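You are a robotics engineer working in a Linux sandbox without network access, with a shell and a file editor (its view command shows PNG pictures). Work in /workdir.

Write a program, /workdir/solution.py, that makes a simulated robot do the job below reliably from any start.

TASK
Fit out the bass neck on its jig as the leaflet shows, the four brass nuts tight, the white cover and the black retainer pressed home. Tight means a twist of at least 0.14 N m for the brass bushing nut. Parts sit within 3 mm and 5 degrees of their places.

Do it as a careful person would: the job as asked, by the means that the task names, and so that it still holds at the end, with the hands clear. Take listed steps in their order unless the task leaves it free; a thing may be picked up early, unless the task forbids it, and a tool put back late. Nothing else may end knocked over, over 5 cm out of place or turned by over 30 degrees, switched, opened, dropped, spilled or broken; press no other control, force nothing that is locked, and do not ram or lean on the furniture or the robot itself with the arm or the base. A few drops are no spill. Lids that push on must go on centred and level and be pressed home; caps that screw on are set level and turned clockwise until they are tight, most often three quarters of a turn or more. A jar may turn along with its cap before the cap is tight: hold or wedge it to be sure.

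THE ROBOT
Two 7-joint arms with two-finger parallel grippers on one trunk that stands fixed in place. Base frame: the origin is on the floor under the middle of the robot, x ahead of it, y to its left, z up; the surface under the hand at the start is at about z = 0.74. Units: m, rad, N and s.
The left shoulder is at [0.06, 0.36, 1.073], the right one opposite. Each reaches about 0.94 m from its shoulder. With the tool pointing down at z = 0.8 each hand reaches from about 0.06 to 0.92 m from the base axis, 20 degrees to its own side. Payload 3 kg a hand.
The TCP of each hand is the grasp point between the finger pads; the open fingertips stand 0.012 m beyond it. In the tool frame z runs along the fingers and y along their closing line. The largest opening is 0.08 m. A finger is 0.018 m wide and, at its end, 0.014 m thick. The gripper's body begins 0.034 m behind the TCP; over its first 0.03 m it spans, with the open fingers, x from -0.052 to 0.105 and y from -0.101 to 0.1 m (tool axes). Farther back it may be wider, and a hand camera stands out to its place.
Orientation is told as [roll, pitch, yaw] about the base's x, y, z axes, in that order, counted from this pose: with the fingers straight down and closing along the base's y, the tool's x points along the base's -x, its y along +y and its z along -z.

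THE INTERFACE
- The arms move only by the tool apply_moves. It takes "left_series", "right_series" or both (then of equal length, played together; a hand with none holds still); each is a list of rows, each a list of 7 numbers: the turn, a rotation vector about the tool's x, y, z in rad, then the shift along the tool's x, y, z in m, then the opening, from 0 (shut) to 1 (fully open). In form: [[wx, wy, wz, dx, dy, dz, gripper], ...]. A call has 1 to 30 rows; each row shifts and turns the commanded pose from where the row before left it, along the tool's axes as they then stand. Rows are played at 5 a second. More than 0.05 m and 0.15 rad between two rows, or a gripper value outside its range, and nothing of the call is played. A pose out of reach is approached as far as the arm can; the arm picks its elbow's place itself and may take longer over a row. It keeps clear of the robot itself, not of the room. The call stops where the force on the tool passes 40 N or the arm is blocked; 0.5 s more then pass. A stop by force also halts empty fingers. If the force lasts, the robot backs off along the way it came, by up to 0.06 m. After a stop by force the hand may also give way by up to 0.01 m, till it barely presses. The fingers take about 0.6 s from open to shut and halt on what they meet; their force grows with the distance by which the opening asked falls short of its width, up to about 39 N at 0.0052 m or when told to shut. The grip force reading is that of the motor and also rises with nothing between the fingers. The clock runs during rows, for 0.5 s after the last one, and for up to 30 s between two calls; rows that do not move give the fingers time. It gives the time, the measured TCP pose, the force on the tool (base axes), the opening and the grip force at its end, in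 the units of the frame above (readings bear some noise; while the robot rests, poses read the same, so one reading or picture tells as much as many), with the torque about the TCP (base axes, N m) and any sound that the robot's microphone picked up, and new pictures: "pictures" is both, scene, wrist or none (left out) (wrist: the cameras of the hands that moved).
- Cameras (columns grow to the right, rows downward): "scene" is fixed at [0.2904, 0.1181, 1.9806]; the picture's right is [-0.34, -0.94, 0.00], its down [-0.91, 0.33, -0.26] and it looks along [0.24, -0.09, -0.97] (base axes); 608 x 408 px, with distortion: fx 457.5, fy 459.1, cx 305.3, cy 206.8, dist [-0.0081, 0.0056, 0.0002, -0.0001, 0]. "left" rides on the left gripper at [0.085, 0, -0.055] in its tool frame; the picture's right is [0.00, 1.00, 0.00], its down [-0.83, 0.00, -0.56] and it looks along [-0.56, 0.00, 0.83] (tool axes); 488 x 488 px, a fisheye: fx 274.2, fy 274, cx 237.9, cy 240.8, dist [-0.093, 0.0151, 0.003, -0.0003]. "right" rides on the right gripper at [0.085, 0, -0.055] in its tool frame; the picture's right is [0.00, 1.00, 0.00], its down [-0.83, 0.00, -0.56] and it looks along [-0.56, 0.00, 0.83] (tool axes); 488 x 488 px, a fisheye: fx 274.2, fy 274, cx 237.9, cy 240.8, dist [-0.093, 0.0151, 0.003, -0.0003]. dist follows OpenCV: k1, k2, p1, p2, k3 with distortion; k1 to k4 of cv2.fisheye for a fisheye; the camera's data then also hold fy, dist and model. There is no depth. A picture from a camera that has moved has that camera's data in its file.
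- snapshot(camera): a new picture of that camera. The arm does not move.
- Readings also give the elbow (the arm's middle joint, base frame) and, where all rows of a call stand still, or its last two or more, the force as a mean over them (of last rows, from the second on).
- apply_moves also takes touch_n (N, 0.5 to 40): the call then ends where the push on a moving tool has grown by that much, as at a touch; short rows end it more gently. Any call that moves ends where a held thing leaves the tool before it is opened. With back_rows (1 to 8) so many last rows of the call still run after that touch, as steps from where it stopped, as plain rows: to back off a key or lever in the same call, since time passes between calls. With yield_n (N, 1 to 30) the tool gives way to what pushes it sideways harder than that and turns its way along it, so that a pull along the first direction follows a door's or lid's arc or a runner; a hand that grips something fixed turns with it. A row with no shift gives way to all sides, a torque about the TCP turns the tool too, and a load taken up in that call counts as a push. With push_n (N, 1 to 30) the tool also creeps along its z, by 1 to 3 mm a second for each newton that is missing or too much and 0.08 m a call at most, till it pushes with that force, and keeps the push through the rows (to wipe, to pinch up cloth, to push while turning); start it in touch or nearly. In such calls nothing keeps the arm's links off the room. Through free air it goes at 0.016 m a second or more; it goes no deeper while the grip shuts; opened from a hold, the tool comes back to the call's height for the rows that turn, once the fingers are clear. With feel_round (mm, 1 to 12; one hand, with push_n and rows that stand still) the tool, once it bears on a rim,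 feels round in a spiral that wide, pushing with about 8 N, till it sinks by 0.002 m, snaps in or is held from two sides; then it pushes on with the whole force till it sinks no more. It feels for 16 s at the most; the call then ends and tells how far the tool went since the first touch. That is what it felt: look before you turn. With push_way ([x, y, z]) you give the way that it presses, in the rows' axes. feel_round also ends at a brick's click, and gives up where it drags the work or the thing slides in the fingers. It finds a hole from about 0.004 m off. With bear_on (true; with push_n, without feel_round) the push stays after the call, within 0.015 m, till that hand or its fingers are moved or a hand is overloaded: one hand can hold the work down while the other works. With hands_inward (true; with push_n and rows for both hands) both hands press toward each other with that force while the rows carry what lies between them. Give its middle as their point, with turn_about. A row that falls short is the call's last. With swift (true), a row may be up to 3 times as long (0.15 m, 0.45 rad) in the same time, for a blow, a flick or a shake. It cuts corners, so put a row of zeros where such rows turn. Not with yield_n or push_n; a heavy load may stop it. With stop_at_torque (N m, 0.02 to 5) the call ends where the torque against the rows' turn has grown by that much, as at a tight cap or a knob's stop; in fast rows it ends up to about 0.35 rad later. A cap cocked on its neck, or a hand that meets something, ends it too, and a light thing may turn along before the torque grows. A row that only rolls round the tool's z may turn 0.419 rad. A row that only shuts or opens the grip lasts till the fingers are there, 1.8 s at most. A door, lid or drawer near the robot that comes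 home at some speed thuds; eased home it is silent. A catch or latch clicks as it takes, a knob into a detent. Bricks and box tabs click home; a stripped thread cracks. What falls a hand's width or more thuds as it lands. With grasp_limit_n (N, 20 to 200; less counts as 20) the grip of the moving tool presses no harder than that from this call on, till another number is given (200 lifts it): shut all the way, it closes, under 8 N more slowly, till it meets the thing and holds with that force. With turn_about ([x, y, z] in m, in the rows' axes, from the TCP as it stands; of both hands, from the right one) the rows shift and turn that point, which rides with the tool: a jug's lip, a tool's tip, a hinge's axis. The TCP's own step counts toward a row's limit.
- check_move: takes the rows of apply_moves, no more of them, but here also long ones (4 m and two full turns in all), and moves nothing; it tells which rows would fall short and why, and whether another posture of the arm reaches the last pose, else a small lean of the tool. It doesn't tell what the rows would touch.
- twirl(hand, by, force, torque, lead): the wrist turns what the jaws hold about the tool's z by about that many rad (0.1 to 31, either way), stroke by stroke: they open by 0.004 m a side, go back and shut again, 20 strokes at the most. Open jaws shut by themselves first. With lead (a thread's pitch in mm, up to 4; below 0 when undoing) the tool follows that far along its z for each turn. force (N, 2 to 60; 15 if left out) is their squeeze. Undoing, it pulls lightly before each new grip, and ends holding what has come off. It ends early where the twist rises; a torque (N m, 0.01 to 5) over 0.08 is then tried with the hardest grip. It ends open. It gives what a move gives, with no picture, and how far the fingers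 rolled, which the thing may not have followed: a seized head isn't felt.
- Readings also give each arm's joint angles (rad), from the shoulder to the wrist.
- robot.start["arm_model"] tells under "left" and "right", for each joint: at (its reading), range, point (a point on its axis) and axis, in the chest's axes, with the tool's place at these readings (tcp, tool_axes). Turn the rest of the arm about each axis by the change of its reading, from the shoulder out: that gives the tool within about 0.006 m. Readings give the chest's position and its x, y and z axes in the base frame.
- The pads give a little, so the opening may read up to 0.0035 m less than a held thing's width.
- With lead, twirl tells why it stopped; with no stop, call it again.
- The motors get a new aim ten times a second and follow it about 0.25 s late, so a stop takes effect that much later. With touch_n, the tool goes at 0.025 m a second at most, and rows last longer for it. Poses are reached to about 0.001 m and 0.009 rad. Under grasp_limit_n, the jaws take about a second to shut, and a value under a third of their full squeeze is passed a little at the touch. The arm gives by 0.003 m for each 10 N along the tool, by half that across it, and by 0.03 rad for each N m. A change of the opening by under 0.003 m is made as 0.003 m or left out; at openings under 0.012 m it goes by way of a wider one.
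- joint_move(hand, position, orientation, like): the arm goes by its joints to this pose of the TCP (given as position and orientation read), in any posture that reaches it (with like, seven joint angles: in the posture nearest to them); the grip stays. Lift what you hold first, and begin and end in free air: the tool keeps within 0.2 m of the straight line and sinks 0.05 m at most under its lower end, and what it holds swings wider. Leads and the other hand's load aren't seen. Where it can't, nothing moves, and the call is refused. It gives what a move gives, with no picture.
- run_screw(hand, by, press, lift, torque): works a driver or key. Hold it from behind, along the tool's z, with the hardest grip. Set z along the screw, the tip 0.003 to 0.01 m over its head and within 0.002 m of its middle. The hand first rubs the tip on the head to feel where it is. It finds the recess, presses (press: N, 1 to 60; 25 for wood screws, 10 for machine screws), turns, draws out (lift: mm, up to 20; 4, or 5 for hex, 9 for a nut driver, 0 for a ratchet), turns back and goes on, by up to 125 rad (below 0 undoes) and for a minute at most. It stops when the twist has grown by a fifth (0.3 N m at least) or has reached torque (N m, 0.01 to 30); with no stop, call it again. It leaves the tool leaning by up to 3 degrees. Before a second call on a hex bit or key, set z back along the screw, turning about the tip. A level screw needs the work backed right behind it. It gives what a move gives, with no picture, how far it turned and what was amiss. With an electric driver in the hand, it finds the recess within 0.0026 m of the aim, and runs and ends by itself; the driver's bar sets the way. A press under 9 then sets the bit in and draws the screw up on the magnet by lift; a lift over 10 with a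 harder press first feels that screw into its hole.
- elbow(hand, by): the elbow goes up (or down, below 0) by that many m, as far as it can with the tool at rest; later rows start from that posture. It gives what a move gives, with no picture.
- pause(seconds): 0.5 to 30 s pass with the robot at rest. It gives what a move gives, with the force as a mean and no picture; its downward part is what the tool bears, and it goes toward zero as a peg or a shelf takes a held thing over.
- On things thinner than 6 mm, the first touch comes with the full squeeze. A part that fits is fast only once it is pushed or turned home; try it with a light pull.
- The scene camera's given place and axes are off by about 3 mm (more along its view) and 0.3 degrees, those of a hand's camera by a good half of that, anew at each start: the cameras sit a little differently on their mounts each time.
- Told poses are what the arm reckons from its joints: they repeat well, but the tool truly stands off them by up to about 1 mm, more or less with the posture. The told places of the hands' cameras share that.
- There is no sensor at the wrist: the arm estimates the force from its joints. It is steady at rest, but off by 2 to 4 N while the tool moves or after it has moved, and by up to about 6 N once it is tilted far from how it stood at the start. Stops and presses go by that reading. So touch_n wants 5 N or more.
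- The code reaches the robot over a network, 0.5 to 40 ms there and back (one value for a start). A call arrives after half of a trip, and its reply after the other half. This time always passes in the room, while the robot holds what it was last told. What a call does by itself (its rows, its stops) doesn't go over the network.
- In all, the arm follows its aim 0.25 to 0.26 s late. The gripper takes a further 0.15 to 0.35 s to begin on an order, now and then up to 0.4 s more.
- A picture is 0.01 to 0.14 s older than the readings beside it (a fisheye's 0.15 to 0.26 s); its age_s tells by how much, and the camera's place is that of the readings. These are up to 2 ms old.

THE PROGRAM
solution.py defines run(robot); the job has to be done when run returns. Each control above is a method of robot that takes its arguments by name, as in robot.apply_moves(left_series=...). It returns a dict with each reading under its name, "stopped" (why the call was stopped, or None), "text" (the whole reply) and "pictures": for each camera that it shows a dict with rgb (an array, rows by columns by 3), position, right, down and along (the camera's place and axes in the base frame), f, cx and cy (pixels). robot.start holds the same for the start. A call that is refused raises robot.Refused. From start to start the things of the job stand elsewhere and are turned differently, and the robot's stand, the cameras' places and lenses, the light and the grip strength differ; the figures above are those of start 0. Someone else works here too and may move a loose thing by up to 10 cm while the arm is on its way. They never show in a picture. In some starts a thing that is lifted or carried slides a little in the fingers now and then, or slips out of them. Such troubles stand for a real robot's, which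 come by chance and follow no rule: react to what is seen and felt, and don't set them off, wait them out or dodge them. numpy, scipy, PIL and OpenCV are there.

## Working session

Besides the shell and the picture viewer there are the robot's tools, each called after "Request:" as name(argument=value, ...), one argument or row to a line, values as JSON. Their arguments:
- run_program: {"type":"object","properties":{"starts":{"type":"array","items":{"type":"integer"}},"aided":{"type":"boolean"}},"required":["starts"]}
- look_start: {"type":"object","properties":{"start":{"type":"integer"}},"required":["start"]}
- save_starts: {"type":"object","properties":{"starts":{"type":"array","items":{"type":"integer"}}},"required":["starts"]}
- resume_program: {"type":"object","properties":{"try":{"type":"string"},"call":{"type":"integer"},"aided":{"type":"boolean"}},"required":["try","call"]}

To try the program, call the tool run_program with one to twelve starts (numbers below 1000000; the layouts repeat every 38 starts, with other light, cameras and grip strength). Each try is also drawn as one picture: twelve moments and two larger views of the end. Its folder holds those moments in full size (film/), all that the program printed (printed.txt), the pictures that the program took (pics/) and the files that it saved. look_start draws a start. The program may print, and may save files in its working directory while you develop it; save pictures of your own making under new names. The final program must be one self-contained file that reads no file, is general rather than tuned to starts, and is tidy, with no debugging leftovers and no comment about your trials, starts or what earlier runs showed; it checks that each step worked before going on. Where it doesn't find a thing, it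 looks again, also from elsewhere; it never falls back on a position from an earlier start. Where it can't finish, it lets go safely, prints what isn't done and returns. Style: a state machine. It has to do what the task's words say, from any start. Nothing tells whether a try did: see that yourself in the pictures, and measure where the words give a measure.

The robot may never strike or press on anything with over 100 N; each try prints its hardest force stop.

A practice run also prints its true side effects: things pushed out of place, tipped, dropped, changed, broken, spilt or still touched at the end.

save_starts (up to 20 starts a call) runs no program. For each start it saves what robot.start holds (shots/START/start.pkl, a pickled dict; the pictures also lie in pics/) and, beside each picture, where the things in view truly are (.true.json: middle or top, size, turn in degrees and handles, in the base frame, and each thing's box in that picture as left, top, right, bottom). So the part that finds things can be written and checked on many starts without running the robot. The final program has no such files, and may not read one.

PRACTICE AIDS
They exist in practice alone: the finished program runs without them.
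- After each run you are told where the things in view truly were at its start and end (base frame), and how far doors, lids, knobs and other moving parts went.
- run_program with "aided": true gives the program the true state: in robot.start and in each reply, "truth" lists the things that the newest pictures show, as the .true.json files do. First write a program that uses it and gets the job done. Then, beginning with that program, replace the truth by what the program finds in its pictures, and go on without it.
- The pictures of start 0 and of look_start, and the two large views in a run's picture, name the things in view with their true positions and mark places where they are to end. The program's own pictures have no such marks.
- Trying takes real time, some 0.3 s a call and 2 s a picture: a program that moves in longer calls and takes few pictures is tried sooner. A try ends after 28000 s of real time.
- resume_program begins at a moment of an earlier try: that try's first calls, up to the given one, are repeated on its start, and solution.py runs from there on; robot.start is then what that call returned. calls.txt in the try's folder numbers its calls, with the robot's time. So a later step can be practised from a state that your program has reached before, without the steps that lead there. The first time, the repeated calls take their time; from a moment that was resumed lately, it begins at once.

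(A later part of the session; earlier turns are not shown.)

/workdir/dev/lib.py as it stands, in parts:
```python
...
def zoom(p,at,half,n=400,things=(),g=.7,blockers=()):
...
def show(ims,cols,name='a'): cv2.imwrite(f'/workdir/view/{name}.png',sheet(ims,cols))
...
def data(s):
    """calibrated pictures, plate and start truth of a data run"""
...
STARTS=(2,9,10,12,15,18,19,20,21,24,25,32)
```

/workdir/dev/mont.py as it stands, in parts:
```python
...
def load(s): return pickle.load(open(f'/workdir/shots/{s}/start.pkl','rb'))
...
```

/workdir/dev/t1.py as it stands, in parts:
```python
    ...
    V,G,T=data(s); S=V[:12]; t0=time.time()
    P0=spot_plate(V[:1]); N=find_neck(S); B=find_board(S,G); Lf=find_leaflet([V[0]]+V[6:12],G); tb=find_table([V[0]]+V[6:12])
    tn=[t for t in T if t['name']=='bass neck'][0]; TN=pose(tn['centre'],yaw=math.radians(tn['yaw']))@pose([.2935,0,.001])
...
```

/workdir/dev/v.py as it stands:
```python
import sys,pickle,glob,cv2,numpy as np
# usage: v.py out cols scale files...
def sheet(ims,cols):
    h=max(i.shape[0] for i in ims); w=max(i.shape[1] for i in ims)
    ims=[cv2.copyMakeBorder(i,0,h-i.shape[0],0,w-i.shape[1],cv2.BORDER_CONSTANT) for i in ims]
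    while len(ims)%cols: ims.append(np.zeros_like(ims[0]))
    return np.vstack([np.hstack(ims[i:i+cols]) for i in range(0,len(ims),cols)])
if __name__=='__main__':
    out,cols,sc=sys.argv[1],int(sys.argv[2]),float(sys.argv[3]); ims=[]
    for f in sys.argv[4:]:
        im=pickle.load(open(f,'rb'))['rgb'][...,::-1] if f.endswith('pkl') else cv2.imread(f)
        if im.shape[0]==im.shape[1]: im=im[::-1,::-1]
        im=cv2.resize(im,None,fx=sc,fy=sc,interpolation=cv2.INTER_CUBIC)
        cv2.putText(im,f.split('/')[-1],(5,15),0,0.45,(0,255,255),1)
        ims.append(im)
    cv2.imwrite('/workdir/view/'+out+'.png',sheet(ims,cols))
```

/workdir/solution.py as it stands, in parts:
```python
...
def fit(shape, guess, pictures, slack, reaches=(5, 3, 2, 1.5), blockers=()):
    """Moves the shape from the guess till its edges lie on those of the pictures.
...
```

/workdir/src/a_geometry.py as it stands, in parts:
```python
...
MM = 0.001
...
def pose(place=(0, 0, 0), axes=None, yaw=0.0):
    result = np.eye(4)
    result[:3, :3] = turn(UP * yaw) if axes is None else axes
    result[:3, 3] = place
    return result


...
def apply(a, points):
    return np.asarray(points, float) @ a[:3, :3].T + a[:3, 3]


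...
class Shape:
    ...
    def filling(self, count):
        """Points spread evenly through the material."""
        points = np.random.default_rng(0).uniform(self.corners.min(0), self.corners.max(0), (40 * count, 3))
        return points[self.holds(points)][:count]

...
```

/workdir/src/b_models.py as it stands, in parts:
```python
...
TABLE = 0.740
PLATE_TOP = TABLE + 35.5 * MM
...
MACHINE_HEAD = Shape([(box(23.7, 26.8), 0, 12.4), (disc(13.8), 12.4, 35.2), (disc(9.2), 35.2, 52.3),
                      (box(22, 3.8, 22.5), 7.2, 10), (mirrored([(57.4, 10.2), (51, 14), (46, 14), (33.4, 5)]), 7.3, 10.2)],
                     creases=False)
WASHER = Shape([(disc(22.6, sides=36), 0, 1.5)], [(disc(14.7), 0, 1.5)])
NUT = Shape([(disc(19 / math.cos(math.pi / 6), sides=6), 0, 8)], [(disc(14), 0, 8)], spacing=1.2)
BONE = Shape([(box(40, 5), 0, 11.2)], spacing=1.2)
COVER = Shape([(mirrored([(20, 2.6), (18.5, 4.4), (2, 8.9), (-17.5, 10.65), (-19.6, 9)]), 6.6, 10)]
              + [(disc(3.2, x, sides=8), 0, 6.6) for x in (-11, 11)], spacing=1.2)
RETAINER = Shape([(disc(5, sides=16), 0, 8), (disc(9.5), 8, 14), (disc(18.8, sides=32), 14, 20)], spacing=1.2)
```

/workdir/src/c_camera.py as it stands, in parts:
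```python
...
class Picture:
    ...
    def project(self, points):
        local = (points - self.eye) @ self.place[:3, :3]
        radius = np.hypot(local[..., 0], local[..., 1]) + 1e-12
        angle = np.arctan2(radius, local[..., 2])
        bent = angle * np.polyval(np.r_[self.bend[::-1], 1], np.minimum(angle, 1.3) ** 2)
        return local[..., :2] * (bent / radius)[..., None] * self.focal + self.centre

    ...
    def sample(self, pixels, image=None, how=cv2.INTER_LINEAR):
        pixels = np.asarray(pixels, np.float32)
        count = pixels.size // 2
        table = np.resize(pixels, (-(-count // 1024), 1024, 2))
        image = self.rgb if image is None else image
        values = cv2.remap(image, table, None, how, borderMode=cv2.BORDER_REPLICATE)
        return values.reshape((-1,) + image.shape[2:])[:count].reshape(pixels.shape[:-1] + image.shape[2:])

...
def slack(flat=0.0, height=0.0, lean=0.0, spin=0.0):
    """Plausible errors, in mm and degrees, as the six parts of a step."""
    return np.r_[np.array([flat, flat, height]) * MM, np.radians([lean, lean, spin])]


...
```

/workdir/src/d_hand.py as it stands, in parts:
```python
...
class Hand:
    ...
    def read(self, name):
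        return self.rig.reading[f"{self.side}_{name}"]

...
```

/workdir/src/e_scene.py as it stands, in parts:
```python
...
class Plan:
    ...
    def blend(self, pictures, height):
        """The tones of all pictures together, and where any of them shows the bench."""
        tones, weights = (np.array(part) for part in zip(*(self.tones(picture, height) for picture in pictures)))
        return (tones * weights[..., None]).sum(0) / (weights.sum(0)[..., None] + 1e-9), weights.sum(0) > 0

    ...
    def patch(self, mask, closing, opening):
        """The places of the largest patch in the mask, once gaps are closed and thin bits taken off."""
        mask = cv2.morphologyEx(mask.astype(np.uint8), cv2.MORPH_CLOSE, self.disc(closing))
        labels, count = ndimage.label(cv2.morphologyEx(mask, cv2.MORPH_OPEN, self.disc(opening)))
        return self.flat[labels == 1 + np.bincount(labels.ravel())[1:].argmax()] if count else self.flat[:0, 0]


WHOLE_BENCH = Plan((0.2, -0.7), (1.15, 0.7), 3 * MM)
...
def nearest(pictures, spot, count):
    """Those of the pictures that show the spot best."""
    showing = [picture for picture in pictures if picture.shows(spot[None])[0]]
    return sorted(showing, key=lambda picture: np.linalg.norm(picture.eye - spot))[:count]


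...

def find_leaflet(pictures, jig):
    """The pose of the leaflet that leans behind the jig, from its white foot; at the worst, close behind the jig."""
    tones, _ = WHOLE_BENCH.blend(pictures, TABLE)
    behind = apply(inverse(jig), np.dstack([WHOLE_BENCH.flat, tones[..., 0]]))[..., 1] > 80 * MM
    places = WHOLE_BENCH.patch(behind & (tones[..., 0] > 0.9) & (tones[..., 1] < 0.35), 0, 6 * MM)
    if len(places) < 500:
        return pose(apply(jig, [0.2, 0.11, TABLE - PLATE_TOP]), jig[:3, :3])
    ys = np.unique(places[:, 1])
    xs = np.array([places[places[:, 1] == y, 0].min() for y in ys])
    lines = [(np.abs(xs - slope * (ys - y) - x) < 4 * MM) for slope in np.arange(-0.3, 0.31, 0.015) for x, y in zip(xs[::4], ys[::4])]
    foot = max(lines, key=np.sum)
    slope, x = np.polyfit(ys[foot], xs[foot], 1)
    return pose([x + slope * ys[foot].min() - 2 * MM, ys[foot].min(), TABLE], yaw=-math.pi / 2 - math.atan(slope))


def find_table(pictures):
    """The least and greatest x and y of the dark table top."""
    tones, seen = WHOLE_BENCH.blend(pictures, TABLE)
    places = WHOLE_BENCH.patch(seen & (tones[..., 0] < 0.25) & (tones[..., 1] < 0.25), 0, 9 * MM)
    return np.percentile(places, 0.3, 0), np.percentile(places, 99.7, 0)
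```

```bash
cd /workdir/dev && cat > t2.py <<'EOF'
from lib import *
ims=[]
for s in STARTS:
    V,G,T=data(s)
    ts=[t for t in T if t['name'][:4] in('bone','trus','roun') or t['tilt']>3]
    for n in ('bone','trus','roun','bras'):
        c=[t for t in ts if t['name'][:4]==n] or [t for t in T if t['name'][:4]==n]
        c=np.array(c[0]['centre']); 
        near=nearest(V[12:],c,1)+nearest(V[6:12],c,1)
        near=(near*2)[:2]
        for p in near:
            im=zoom(p,c,.028,170); cv2.putText(im,str(s),(2,12),0,.4,(0,255,255)); ims.append(im)
show(ims[:48],8,'a'); show(ims[48:],8,'b')
EOF
python3 t2.py; python3 -c "
import pickle,numpy as np
G=pickle.load(open('G.pkl','rb'))
for s,g in G.items():
    g=np.array(g); print(s,g.round(3).ravel()[:3], round(np.hypot(g[0]-.06,g[1]+.36),3), round(np.hypot(g[0]-.06,g[1]+.115+.36),3), round(np.hypot(g[0]-.06,g[1]-.36),3))
"
```

```text
0 [ 0.661 -0.026  0.775] 0.688 0.751 0.714
1 [0.665 0.073 0.775] 0.744 0.816 0.67
2 [ 0.615 -0.026  0.775] 0.648 0.714 0.677
3 [ 0.665 -0.075  0.775] 0.669 0.726 0.745
4 [ 0.615 -0.026  0.775] 0.648 0.714 0.676
5 [0.567 0.074 0.775] 0.667 0.747 0.582
6 [ 0.567 -0.079  0.775] 0.58 0.643 0.67
7 [ 0.616 -0.023  0.775] 0.65 0.717 0.675
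8 [ 0.614 -0.027  0.775] 0.647 0.713 0.676
9 [ 0.715 -0.078  0.775] 0.713 0.766 0.788
10 [0.663 0.073 0.775] 0.743 0.815 0.668
11 [ 0.665 -0.027  0.775] 0.691 0.753 0.719
12 [0.615 0.023 0.775] 0.674 0.745 0.649
13 [ 0.562 -0.026  0.775] 0.603 0.673 0.634
14 [0.619 0.019 0.775] 0.675 0.746 0.655
15 [0.615 0.073 0.775] 0.704 0.78 0.625
16 [0.567 0.026 0.775] 0.637 0.713 0.607
17 [0.561 0.02  0.775] 0.629 0.705 0.606
18 [0.663 0.065 0.775] 0.738 0.81 0.672
19 [ 0.767 -0.081  0.775] 0.76 0.809 0.833
20 [ 0.665 -0.076  0.775] 0.668 0.725 0.745
21 [0.617 0.076 0.775] 0.707 0.783 0.625
22 [0.666 0.069 0.775] 0.742 0.814 0.672
23 [0.664 0.026 0.775] 0.717 0.785 0.69
24 [0.714 0.027 0.775] 0.76 0.824 0.734
25 [ 0.717 -0.075  0.775] 0.716 0.769 0.788
26 [ 0.667 -0.076  0.775] 0.67 0.726 0.747
27 [0.52  0.172 0.775] 0.704 0.794 0.497
28 [ 0.569 -0.025  0.775] 0.609 0.679 0.638
29 [0.574 0.073 0.775] 0.672 0.751 0.589
30 [0.572 0.014 0.775] 0.634 0.708 0.618
31 [0.717 0.023 0.775] 0.76 0.824 0.739
32 [0.666 0.022 0.775] 0.716 0.784 0.694
33 [0.697 0.108 0.775] 0.791 0.864 0.685
34 [ 0.569 -0.079  0.775] 0.581 0.644 0.672
35 [ 0.716 -0.029  0.775] 0.735 0.793 0.762
36 [ 0.568 -0.023  0.775] 0.609 0.68 0.636
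37 [0.614 0.121 0.775] 0.733 0.813 0.603
```

View /workdir/view/a.png

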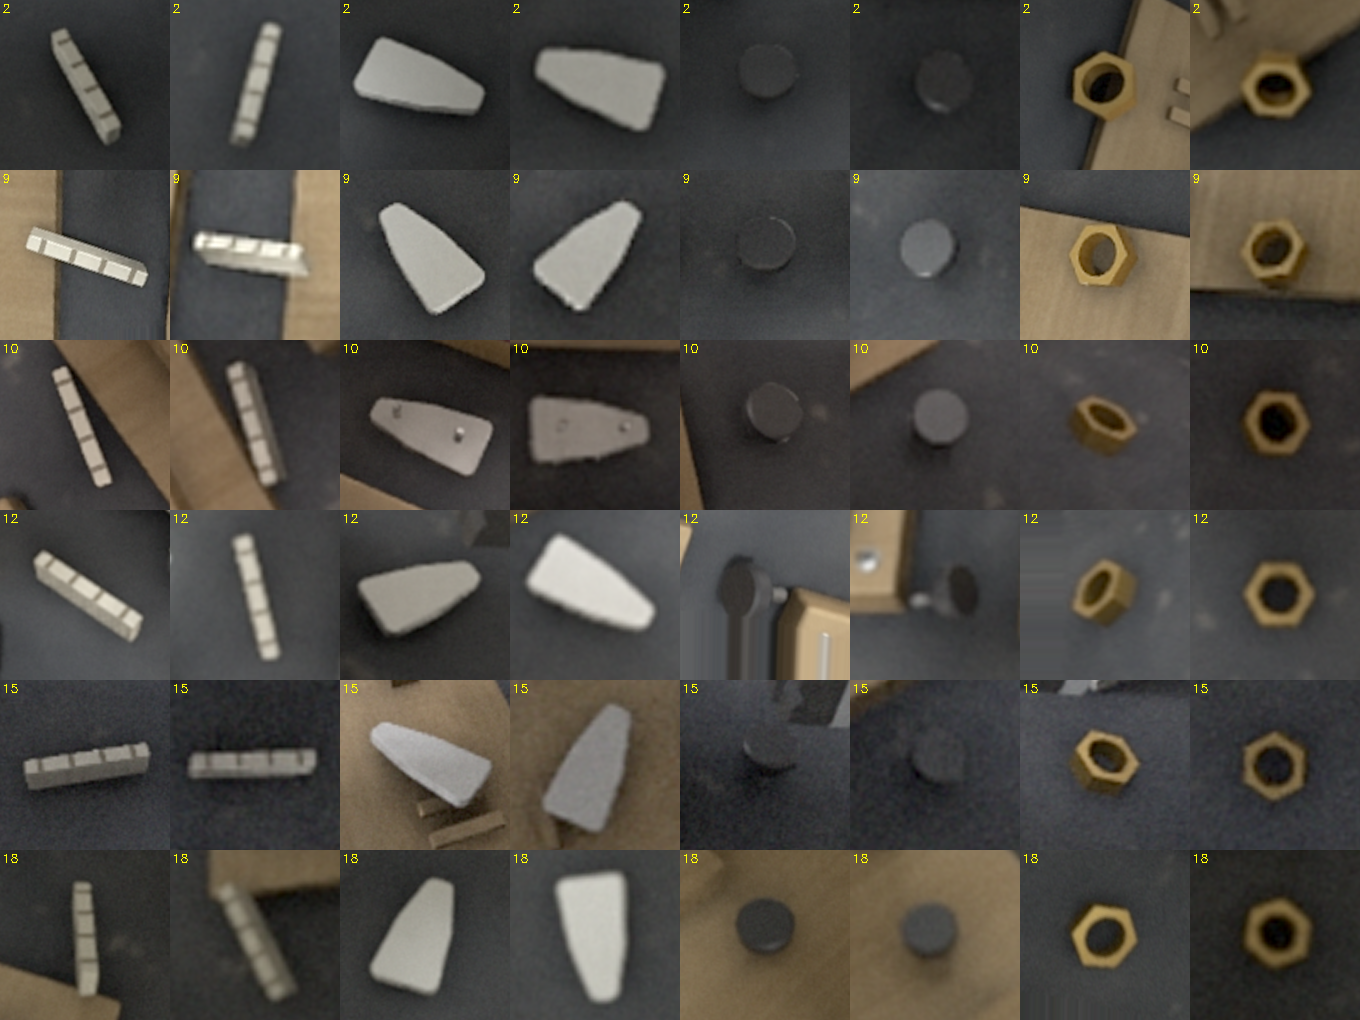

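View /workdir/view/b.png

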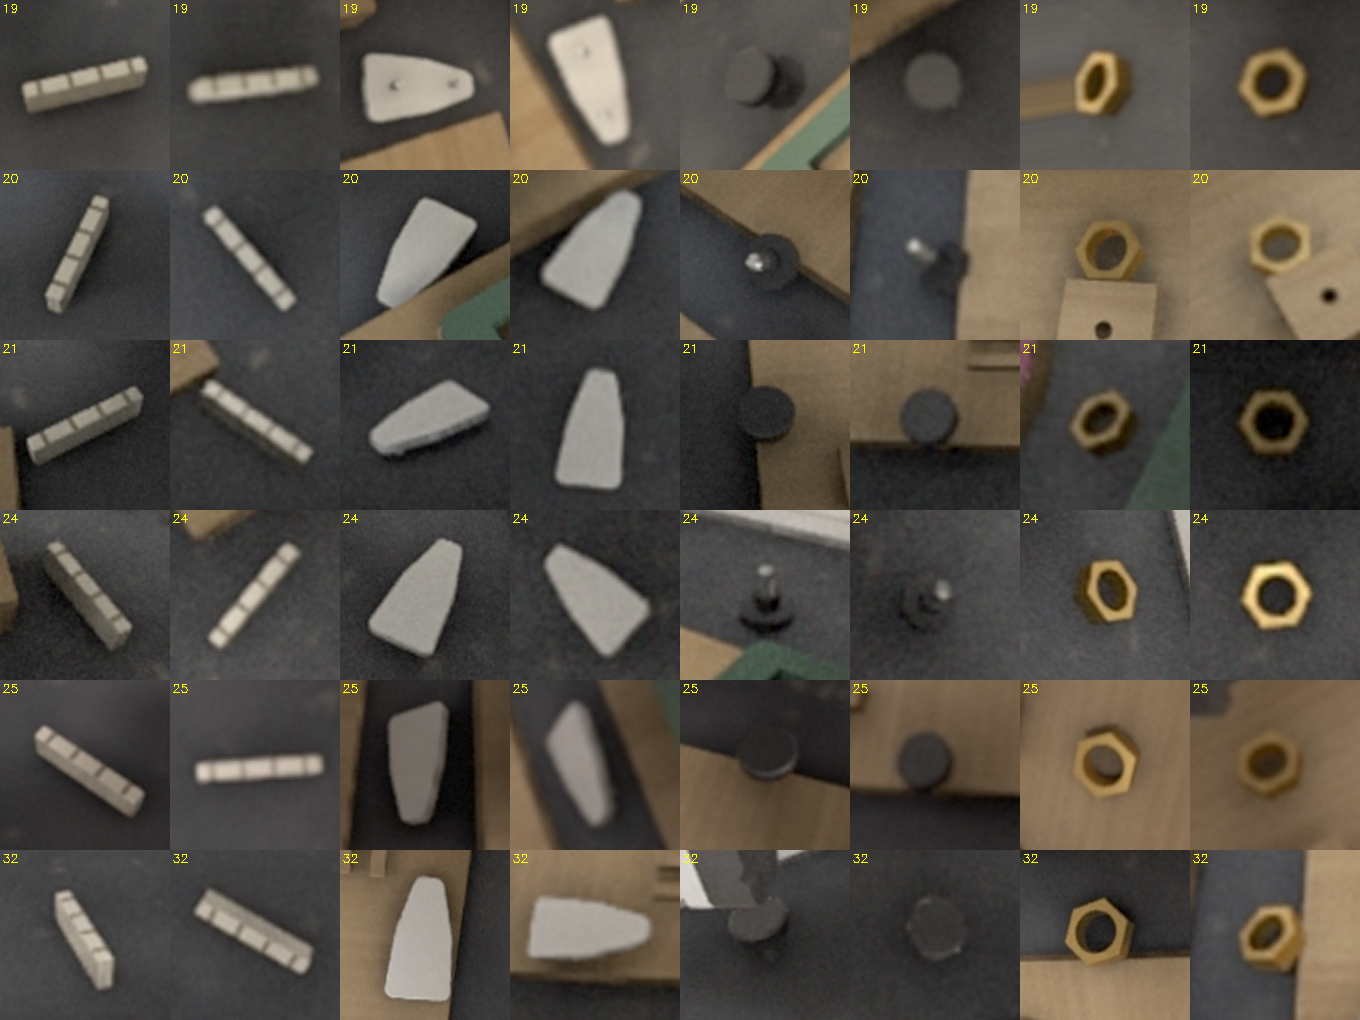

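```bash
cd /workdir && python3 - <<'EOF'
import re
s=open('src/e_scene.py').read()
s=s.replace("(tones[..., 0] > 0.9) & (tones[..., 1] < 0.35), 0, 6 * MM)","(tones[..., 0] > 0.8) & (tones[..., 1] < 0.35), 15 * MM, 12 * MM)")
i=s.index('def find_table')
s=s[:i]+'''def find_table_corner(pictures, jig):
    """Where the dark table top ends toward the robot (x) and to its right (y)."""
    tones, seen = WHOLE_BENCH.blend(pictures, TABLE)
    light, offset = np.where(seen, tones[..., 0], np.nan), WHOLE_BENCH.flat - jig[:2, 3]
    corner = []
    for axis, band, beyond in ((0, np.abs(offset[0, :, 1] + 0.2) < 0.2, -0.1), (1, np.abs(offset[:, 0, 0]) < 0.15, -0.36)):
        profile = np.ma.median(np.ma.masked_invalid(light.compress(band, 1 - axis)), 1 - axis).filled(1.0)
        along = np.moveaxis(offset[..., axis], axis, 0)[:, 0]
        floor = (along < beyond) & (ndimage.minimum_filter1d(profile, 3) > np.percentile(profile, 20) + 0.35)
        corner.append(jig[axis, 3] + (along[floor].max() if floor.any() else along[0]))
    return np.array(corner)
'''
open('src/e_scene.py','w').write(s)
t=open('dev/t1.py').read()
t=t.replace("tb=find_table([V[0]]+V[6:12])","tb=(find_table_corner([V[0]]+V[6:12],G),np.array([1.1,.6]))")
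open('dev/t1.py','w').write(t)
EOF
cd dev && python3 t1.py | cut -c1-260
cat > t3.py <<'EOF'
from lib import *
for name,S in (('mh',MACHINE_HEAD),('cover',COVER),('ret',RETAINER)):
    H=spatial.ConvexHull(S.corners); com=S.filling(3000).mean(0); print(name,com*1e3)
    out=[]
    for simp,eq in zip(H.simplices,H.equations):
        n=eq[:3]; h=-(eq[3]+n@com); p=com+h*n
        if (H.equations[:,:3]@p+H.equations[:,3]<2e-4).all() and not any(n@m>.99 for m in out): out.append(n); print('   up',(-n).round(2),'h',round(h*1e3,1))
EOF
python3 t3.py | awk 'NR<34'
```

```text
2 plate [-2.2  0.5  0. ] neck [ 2.2 -0.2  1.3 -0.1 -0.2  0.5] board [227.69, 14.97, -27.64] [-0.0, 0.0, 0.1] leaf [106.04, 210.65, -35.5] [0.0, 0.0, 4.82] tab [-0.271 -0.523] [0.485 0.627] 3.8
9 plate [-2.4 -0.6  0. ] neck [ 0.  -0.5  1.3  0.   0.3 -0.1] board [227.2, 14.73, -27.74] [-0.0, -0.0, -0.04] leaf [188.13, 195.14, -35.5] [0.0, 0.0, 3.15] tab [-0.377 -0.518] [0.385 0.677] 3.7
10 plate [-4.4 -2.6 -0.2] neck [ 1.1  0.5 -0.   0.1 -0.3  0.3] board [227.95, 14.48, -28.73] [0.0, -0.0, -0.09] leaf [-11.78, 201.55, -35.5] [0.0, 0.0, -2.08] tab [-0.285 -0.522] [0.435 0.526] 3.9
12 plate [-2.1 -2.1 -0. ] neck [ 2.1 -0.7  1.  -0.4 -0.1  0.6] board [227.46, 14.97, -27.57] [-0.0, 0.0, 0.08] leaf [167.15, 203.22, -35.5] [0.0, 0.0, 5.26] tab [-0.271 -0.638] [0.485 0.578] 3.7
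15 plate [-2.9 -2.1 -0.2] neck [ 1.3 -0.2  0.4  0.  -0.4  0.2] board [227.41, 14.58, -28.12] [-0.0, -0.0, -0.2] leaf [248.67, 189.19, -35.5] [0.0, 0.0, 3.56] tab [-0.415 -0.518] [0.485 0.527] 3.8
18 plate [-6.4 -4.1 -0.2] neck [ 2.5 -1.2  1.7  1.6  0.6 -1.4] board [239.62, 55.87, -30.14] [0.0, -0.0, 7.84] leaf [85.79, 177.24, -35.5] [0.0, 0.0, -0.3] tab [-0.27 -0.52] [0.435 0.528] 3.7
19 plate [0.7 0.1 0. ] neck [ 2.4 -0.4  1.  -0.3  0.3  0.2] board [227.26, 22.61, -27.4] [-0.0, -0.0, 0.0] leaf [97.35, 124.47, -35.5] [0.0, 0.0, -13.9] tab [-0.271 -0.52 ] [0.335 0.678] 3.6
20 plate [-1.6 -2.1  0. ] neck [-2.8  0.8  1.  -0.2  0.4 -0.1] board [227.42, 15.63, -28.21] [-0.0, 0.0, 0.14] leaf [168.52, 165.4, -35.5] [0.0, 0.0, -6.8] tab [-0.269 -0.52 ] [0.436 0.675] 3.8
21 plate [-2.7 -1.8 -0.1] neck [ 2.8 -0.5  0.7 -0.1 -0.1  0.6] board [227.62, 14.39, -28.0] [-0.0, -0.0, -0.11] leaf [152.2, 169.56, -35.5] [0.0, 0.0, 1.1] tab [-0.271 -0.524] [0.485 0.527] 3.9
24 plate [-2.5 -1.  -0.1] neck [-0.7 -1.1  0.8  0.2  0.1 -0.4] board [227.77, 14.76, -28.15] [-0.0, -0.0, -0.04] leaf [38.76, 165.82, -35.5] [0.0, 0.0, 4.11] tab [-0.36  -0.639] [0.384 0.577] 3.9
25 plate [-0.3 -0.2 -0.1] neck [-1.3 -2.5  0.6  0.1 -0.4 -0.2] board [227.4, 14.49, -27.59] [-0.0, -0.0, -0.1] leaf [69.51, 151.32, -35.5] [0.0, 0.0, 2.86] tab [-0.515 -0.621] [0.385 0.679] 3.7
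32 plate [-3.5 -3.1 -0. ] neck [-2.3  0.1  1.1 -0.2 -0.1 -0.2] board [227.61, 14.9, -27.78] [-0.0, -0.0, 0.06] leaf [153.19, 169.96, -35.5] [0.0, 0.0, 2.8] tab [-0.269 -0.633] [0.436 0.577] 4.3
mh [ 5.06601602  0.10154743 13.23054436]
   up [ 0.    0.98 -0.22] h 13.0
   up [-0.6   0.16 -0.79] h 30.5
   up [ 0.   -0.98 -0.22] h 12.8
   up [-0.6  -0.16 -0.79] h 30.5
   up [-0. -0.  1.] h 13.2
   up [1. 0. 0.] h 16.9
   up [-0.62 -0.   -0.78] h 30.2
   up [ 0.98  0.   -0.18] h 16.5
cover [-2.38285912 -0.0162099   8.11473692]
   up [-0.06  0.71  0.7 ] h 7.6
   up [-0.06 -0.71  0.7 ] h 7.7
   up [-0.   -0.58  0.81] h 7.5
   up [0.   0.58 0.81] h 7.4
   up [-1. -0. -0.] h 22.4
   up [-0. -0.  1.] h 8.1
   up [-0.09 -1.   -0.  ] h 9.3
   up [-0.09  1.   -0.  ] h 9.2
   up [ 0.  0. -1.] h 1.9
   up [ 1. -0.  0.] h 17.2
ret [-0.03303957 -0.1024217  14.89941595]
   up [-0.88 -0.18  0.44] h 8.8
   up [-0.75 -0.5   0.44] h 8.9
   up [0.5  0.75 0.44] h 8.7
   up [0.75 0.5  0.44] h 8.7
   up [-0.75  0.5   0.44] h 8.8
   up [-0.18  0.88  0.44] h 8.7
   up [-0.5  -0.75  0.44] h 8.9
   up [ 0.75 -0.5   0.44] h 8.8
   up [-0.88  0.18  0.44] h 8.8
   up [0.18 0.88 0.44] h 8.7
   up [ 0.88 -0.18  0.44] h 8.8
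   up [0.88 0.18 0.44] h 8.8
```

View /workdir/view/a.png

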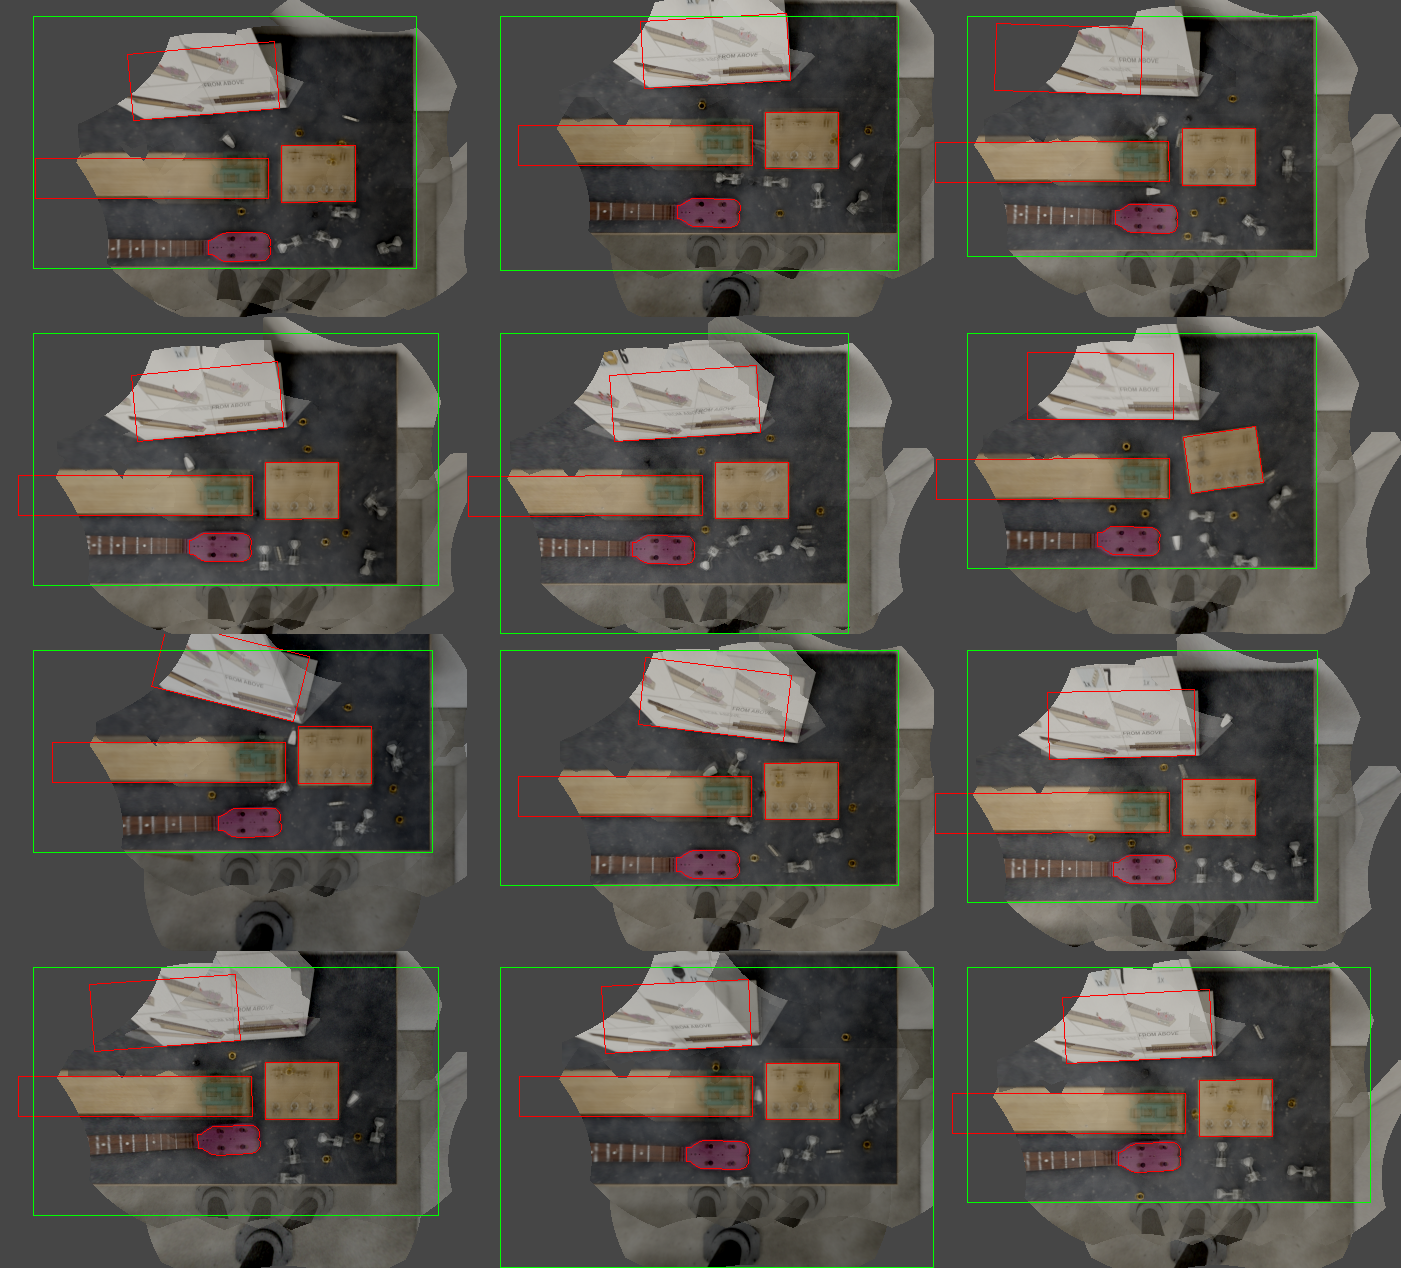

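```bash
cd /workdir/dev && cat > t3.py <<'EOF'
from lib import *
np.set_printoptions(linewidth=250,suppress=True)
for s in (2,15,19,24,25,32):
    V,G,T=data(s); tones,seen=WHOLE_BENCH.blend([V[0]]+V[6:12],TABLE); off=WHOLE_BENCH.flat-G[:2,3]
    for axis,band,rng in ((0,np.abs(off[0,:,1]+.2)<.2,(-.31,-.22)),(1,np.abs(off[:,0,0])<.22,(-.56,-.47))):
        al=np.moveaxis(off[...,axis],axis,0)[:,0]; m=(al>rng[0])&(al<rng[1])
        for c in (0,1):
            pr=np.median(tones[...,c].compress(band,1-axis),1-axis); print(s,axis,c,(pr[m]*100).astype(int))
EOF
python3 t3.py
```

```text
2 0 0 [  4   3   3   2   3   3   4   5   6   6   7   8   9  14  30 -10 -21 -23 -24 -21 -19 -18 -18 -18 -18 -20 -20 -21 -19 -17]
2 0 1 [13 12 12 12 12 12 12 12 12 11 11 11 12 22 30 18  0 -1 -1 -1 -1 -1 -1 -1 -1 -2 -2 -2 -1 -1]
2 1 0 [ 12  12  12  13  15  16  16  17  17  17  18  18  18  18  16   0 -40 -46 -47 -47 -46 -46 -47 -46 -46 -47 -46 -45 -45 -45]
2 1 1 [16 16 16 16 15 15 15 15 15 15 15 15 15 16 20 27 14  2  1  0  0  0  0  0  0  0  0  0  0  0]
15 0 0 [12 13 13 15 16 18 18 19 21 20 23 24 27 45 30  0  1  1  0  0  0  0  0  0  0  0  0  0  0  0]
15 0 1 [10 11 10 10 10 10 10 10 10 10  9 10 15 28 27  3 -2 -2 -2 -2 -2 -2 -2 -2 -2 -3 -3 -2 -2 -2]
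15 1 0 [ 35  36  36  36  36  36  36  36  36  37  36  37  38  37  31  -4 -22 -24 -24 -23 -23 -24 -22 -22 -22 -22 -22 -22 -23 -23]
15 1 1 [14 14 14 14 14 14 14 14 14 13 14 14 14 17 25 20  3  0  0  0  0  0  0  0  0  0  0  0  0  0]
19 0 0 [  4   2   2   2   1   1   2   2   2   2   3   4  11  16  33   8 -16 -15 -15 -15 -14 -15 -14 -14 -13 -13 -13 -12 -13 -13]
19 0 1 [ 5  5  5  5  5  5  6  6  6  6  7  9 10 16 23 20  0 -5 -5 -5 -5 -5 -5 -5 -5 -5 -5 -6 -5 -5]
19 1 0 [ 12  13  13  14  15  16  19  18  18  18  18  18  18  19  18  10 -23 -38 -39 -39 -39 -39 -39 -39 -39 -39 -39 -38 -38 -38]
19 1 1 [ 6  6  6  5  5  5  4  4  4  4  4  4  4  4  8 18 11 -4 -6 -7 -7 -7 -7 -7 -7 -6 -6 -6 -6 -6]
24 0 0 [ 12  13  13  13  12  13  12  10  10  11  13  14  16  27  26 -12 -11 -12 -12 -11 -11 -11 -14 -16 -15 -20 -22 -21 -20 -19]
24 0 1 [ 7  7  7  7  7  7  7  8  8  8  8  9 13 23 26  7 -2 -3 -3 -3 -3 -3 -3 -4 -3 -4 -4 -4 -4 -4]
24 1 0 [ 13  13  14  14  14  14  15  14  15  15  16  16  16  15  10 -23 -44 -45 -45 -45 -45 -45 -44 -44 -45 -44 -44 -42 -42 -43]
24 1 1 [10 10  9  9  9  9  9  9  9  9  9  9  9 12 20 18  0 -2 -3 -3 -3 -3 -3 -3 -3 -3 -2 -2 -2 -2]
25 0 0 [  7   9   9   9   8   8   8   8   5   6   6   9  13  25  17 -18 -19 -19 -19 -19 -19 -20 -20 -22 -21 -21 -20 -19 -18 -16]
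25 0 1 [ 9  9  8  8  8  8  8  8  9  9  9 10 14 24 25  7 -2 -3 -4 -3 -4 -4 -4 -4 -4 -4 -3 -3 -3 -4]
25 1 0 [ 11  12  12  13  13  14  15  15  16  17  18  18  18  18  15  -5 -37 -39 -40 -40 -40 -40 -39 -39 -39 -38 -38 -37 -37 -38]
25 1 1 [12 12 12 12 12 12 11 12 11 11 11 11 11 13 20 23  6 -1 -2 -2 -2 -2 -2 -2 -2 -2 -2 -2 -2 -2]
32 0 0 [24 25 25 26 27 27 27 27 28 28 28 29 29 44 43  3  6  6  6  5  6  7  6  5  4  4  2 -3 -3 -3]
32 0 1 [13 13 12 12 12 12 12 11 11 11 11 11 16 29 29  7 -1 -1 -2 -2 -2 -2 -1 -2 -2 -2 -2 -2 -2 -2]
32 1 0 [ 29  29  29  30  30  31  32  32  32  33  34  34  34  35  31   7 -24 -26 -26 -25 -25 -25 -26 -26 -25 -25 -24 -24 -24 -24]
32 1 1 [17 17 17 17 17 17 17 17 17 16 16 16 16 18 24 26  9  2  1  1  1  1  1  1  1  1  1  1  1  1]
```

```bash
cd /workdir && python3 - <<'EOF'
s=open('src/e_scene.py').read()
i=s.index('def find_leaflet')
s=s[:i]+'''def find_leaflet(pictures, jig):
    """The pose of the leaflet that leans behind the jig, from its white foot; at the worst, close behind the jig."""
    tones, _ = WHOLE_BENCH.blend(pictures, TABLE)
    offset = WHOLE_BENCH.flat - jig[:2, 3]
    behind = (offset[..., 0] > 80 * MM) & (offset[..., 1] > -0.4)
    places = WHOLE_BENCH.patch(behind & (tones[..., 0] > 0.5) & (tones[..., 1] < 0.3), 9 * MM, 15 * MM)
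    if len(places) < 500:
        return pose(apply(jig, [0.2, 0.11, TABLE - PLATE_TOP]), jig[:3, :3])
    ys = np.unique(places[:, 1])
    xs = np.array([places[places[:, 1] == y, 0].min() for y in ys])
    lines = [np.abs(xs - slope * (ys - y) - x) < 4 * MM for slope in np.arange(-0.3, 0.31, 0.015) for x, y in zip(xs[::4], ys[::4])]
    foot = max(lines, key=np.sum)
    slope, x = np.polyfit(ys[foot], xs[foot], 1)
    end = ys[np.abs(xs - slope * ys - x) < 15 * MM].min()
    return pose([x + slope * end - 2 * MM, end, TABLE], yaw=-math.pi / 2 - math.atan(slope))


def find_table_corner(pictures, jig):
    """Where the table ends toward the robot (x) and to its right (y), from the brown rim of its grey top."""
    tones, seen = WHOLE_BENCH.blend(pictures, TABLE)
    warmth, offset = np.ma.masked_array(tones[..., 1], ~seen), WHOLE_BENCH.flat - jig[:2, 3]
    xs, ys = offset[:, 0, 0], offset[0, :, 1]
    corner = []
    for along, band, beyond in ((xs, warmth[:, np.abs(ys + 0.2) < 0.25], -0.1), (ys, warmth[np.abs(xs) < 0.24].T, -0.38)):
        profile = np.ma.median(band, 1)
        corner.append(along[((profile[:-2] - profile[2:]).filled(0) * (along[2:] < beyond)).argmax() + 1])
    return jig[:2, 3] + corner
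'''
open('src/e_scene.py','w').write(s)
EOF
cd dev && python3 t1.py | sed 's/.*leaf/leaf/' | cut -c1-260
cat > t3.py <<'EOF'
from lib import *
np.set_printoptions(linewidth=250,suppress=True)
SH={'mach':MACHINE_HEAD,'head':WASHER,'bras':NUT,'bone':BONE,'trus':COVER,'roun':RETAINER}
H={'mach':.027,'head':.00075,'bone':.0056,'bras':.004,'trus':.005,'roun':.01}
def tp(t):
    n=t['name'][:4]; y=math.radians(t['yaw'])+(math.pi/2 if n in('mach','bone') else 0)
    return pose(t['centre'],yaw=y)@pose([-.023*(n=='mach'),0,-H[n]])
if __name__=='__main__':
  out=collections.defaultdict(list); prof=[]
  for s in STARTS:
    V,G,T=data(s)
    for t in T:
        n=t['name'][:4]
        if n not in SH or t['tilt']>3: continue
        X=tp(t); pts=apply(X,SH[n].filling(100)); vs=nearest(V[1:12],X[:3,3],4)
        out[n].append(np.median([np.median(p.sample(p.project(pts),p.tones),0) for p in vs],0))
        if n=='bone':
            vs=nearest(V[12:],X[:3,3],3); X=fit(BONE,X,vs,slack(2,0,0,3)).place
            xs=np.arange(-20,20.1,.5); q=apply(X,np.c_[xs,0*xs,0*xs+11.2]*MM); pr=np.mean([p.sample(p.project(q),p.tones)[:,0] for p in vs],0)
            prof.append(pr-np.median(pr))
  for n,v in out.items(): v=np.array(v); print(n,len(v),*[np.percentile(v[:,c],[0,10,50,90,100]).round(2) for c in range(3)])
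  for pr in prof: print([(float(xs[i]),round(float(pr[i]),2)) for i in range(3,len(xs)-3) if pr[i]==pr[i-3:i+4].min() and pr[i]<-.04])
EOF
python3 t3.py
```

```text
leaf [-58.96, 196.1, -35.5] [0.0, 0.0, 4.78] tab [-0.265 -0.511] [0.485 0.627] 4.0
leaf [11.13, 185.19, -35.5] [0.0, 0.0, 3.24] tab [-0.263 -0.509] [0.385 0.677] 3.8
leaf [162.21, 196.96, -35.5] [0.0, 0.0, -1.64] tab [-0.264 -0.51 ] [0.435 0.526] 4.0
leaf [176.15, 204.57, -35.5] [0.0, 0.0, 5.48] tab [-0.265 -0.512] [0.485 0.578] 3.8
leaf [254.67, 189.45, -35.5] [0.0, 0.0, 3.62] tab [-0.262 -0.512] [0.485 0.527] 3.7
leaf [163.78, 174.43, -35.5] [0.0, 0.0, -0.73] tab [-0.264 -0.511] [0.435 0.528] 3.9
leaf [112.35, 119.48, -35.5] [0.0, 0.0, -13.96] tab [-0.262 -0.511] [0.335 0.678] 4.0
leaf [216.53, 159.48, -35.5] [0.0, 0.0, -6.66] tab [-0.263 -0.511] [0.436 0.675] 3.7
leaf [161.21, 169.75, -35.5] [0.0, 0.0, 1.25] tab [-0.265 -0.512] [0.485 0.527] 3.6
leaf [56.76, 166.15, -35.5] [0.0, 0.0, 4.13] tab [-0.264 -0.51 ] [0.384 0.577] 3.8
leaf [78.51, 152.22, -35.5] [0.0, 0.0, 3.17] tab [-0.263 -0.51 ] [0.385 0.679] 3.5
leaf [162.19, 173.0, -35.5] [0.0, 0.0, 3.43] tab [-0.263 -0.51 ] [0.436 0.577] 3.6
mach 48 [0.18 0.26 0.37 0.53 0.58] [-0.01  0.03  0.08  0.11  0.12] [0.01 0.02 0.02 0.03 0.03]
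head 48 [0.29 0.35 0.46 0.58 0.65] [0.06 0.14 0.2  0.27 0.34] [0.02 0.03 0.03 0.04 0.04]
bone 10 [0.52 0.55 0.69 0.81 0.9 ] [0.1  0.14 0.17 0.19 0.19] [0.03 0.04 0.04 0.04 0.04]
bras 46 [-0.37 -0.27 -0.02  0.38  1.03] [0.6  0.67 0.76 0.9  1.08] [0.13 0.14 0.16 0.18 0.21]
trus 8 [0.69 0.82 0.98 1.17 1.19] [0.05 0.05 0.08 0.09 0.1 ] [0.01 0.02 0.02 0.02 0.03]
roun 9 [-0.43 -0.42 -0.19 -0.    0.03] [0.01 0.02 0.03 0.06 0.08] [-0.   -0.    0.    0.    0.01]
[(-15.0, -0.45), (-5.0, -0.47), (5.0, -0.47), (15.0, -0.49)]
[(-15.0, -0.42), (-5.0, -0.47), (5.0, -0.51), (15.0, -0.45)]
[(-15.0, -0.47), (-5.0, -0.4), (5.0, -0.44), (15.0, -0.39)]
[(-15.0, -0.38), (-5.0, -0.43), (5.0, -0.47), (15.0, -0.5)]
[(-15.0, -0.45), (-5.0, -0.42), (5.0, -0.38), (15.0, -0.33)]
[(-15.0, -0.48), (-5.0, -0.47), (5.0, -0.4), (15.0, -0.33)]
[(-15.0, -0.6), (-5.0, -0.37), (5.0, -0.4), (15.0, -0.44)]
[(-15.0, -0.29), (-5.0, -0.32), (5.0, -0.37), (15.0, -0.38)]
[(-15.0, -0.3), (-5.0, -0.34), (5.0, -0.42), (15.0, -0.43)]
[(-14.5, -0.42), (-6.5, -0.35), (15.0, -0.08)]
```

```bash
cd /workdir && python3 - <<'EOF'
s=open('src/e_scene.py').read()
s=s.replace("""    places = WHOLE_BENCH.patch(behind & (tones[..., 0] > 0.5) & (tones[..., 1] < 0.3), 9 * MM, 15 * MM)
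""","""    white = behind & (tones[..., 0] > 0.45) & (tones[..., 1] < 0.35)
    places = WHOLE_BENCH.patch(white, 15 * MM, 15 * MM)
""")
s=s.replace("""    end = ys[np.abs(xs - slope * ys - x) < 15 * MM].min()
""","""    strip = (white & (np.abs(WHOLE_BENCH.flat @ [1, -slope] - x - 4 * MM) < 8 * MM)).any(0)
    runs, _ = ndimage.label(ndimage.binary_closing(strip, np.ones(4)))
    end = WHOLE_BENCH.flat[0, runs == 1 + np.bincount(runs)[1:].argmax(), 1].min()
""")
open('src/e_scene.py','w').write(s)
EOF
cd dev && python3 t1.py | sed 's/.*leaf/leaf/' | cut -c1-60
```

```text
leaf [130.04, 211.46, -35.5] [0.0, 0.0, 4.77] tab [-0.265 -0
leaf [194.13, 195.16, -35.5] [0.0, 0.0, 3.25] tab [-0.263 -0
leaf [165.2, 194.8, -35.5] [0.0, 0.0, -1.94] tab [-0.264 -0.
leaf [182.15, 203.61, -35.5] [0.0, 0.0, 5.24] tab [-0.265 -0
leaf [254.67, 188.86, -35.5] [0.0, 0.0, 3.6] tab [-0.262 -0.
leaf [166.78, 173.69, -35.5] [0.0, 0.0, -0.83] tab [-0.264 -
leaf [124.35, 116.13, -35.5] [0.0, 0.0, -14.01] tab [-0.262 
leaf [216.53, 158.58, -35.5] [0.0, 0.0, -6.82] tab [-0.263 -
leaf [167.2, 168.37, -35.5] [0.0, 0.0, 0.99] tab [-0.265 -0.
leaf [233.78, 178.97, -35.5] [0.0, 0.0, 4.18] tab [-0.264 -0
leaf [96.51, 151.31, -35.5] [0.0, 0.0, 2.81] tab [-0.263 -0.
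leaf [168.19, 170.11, -35.5] [0.0, 0.0, 2.91] tab [-0.263 -0
```

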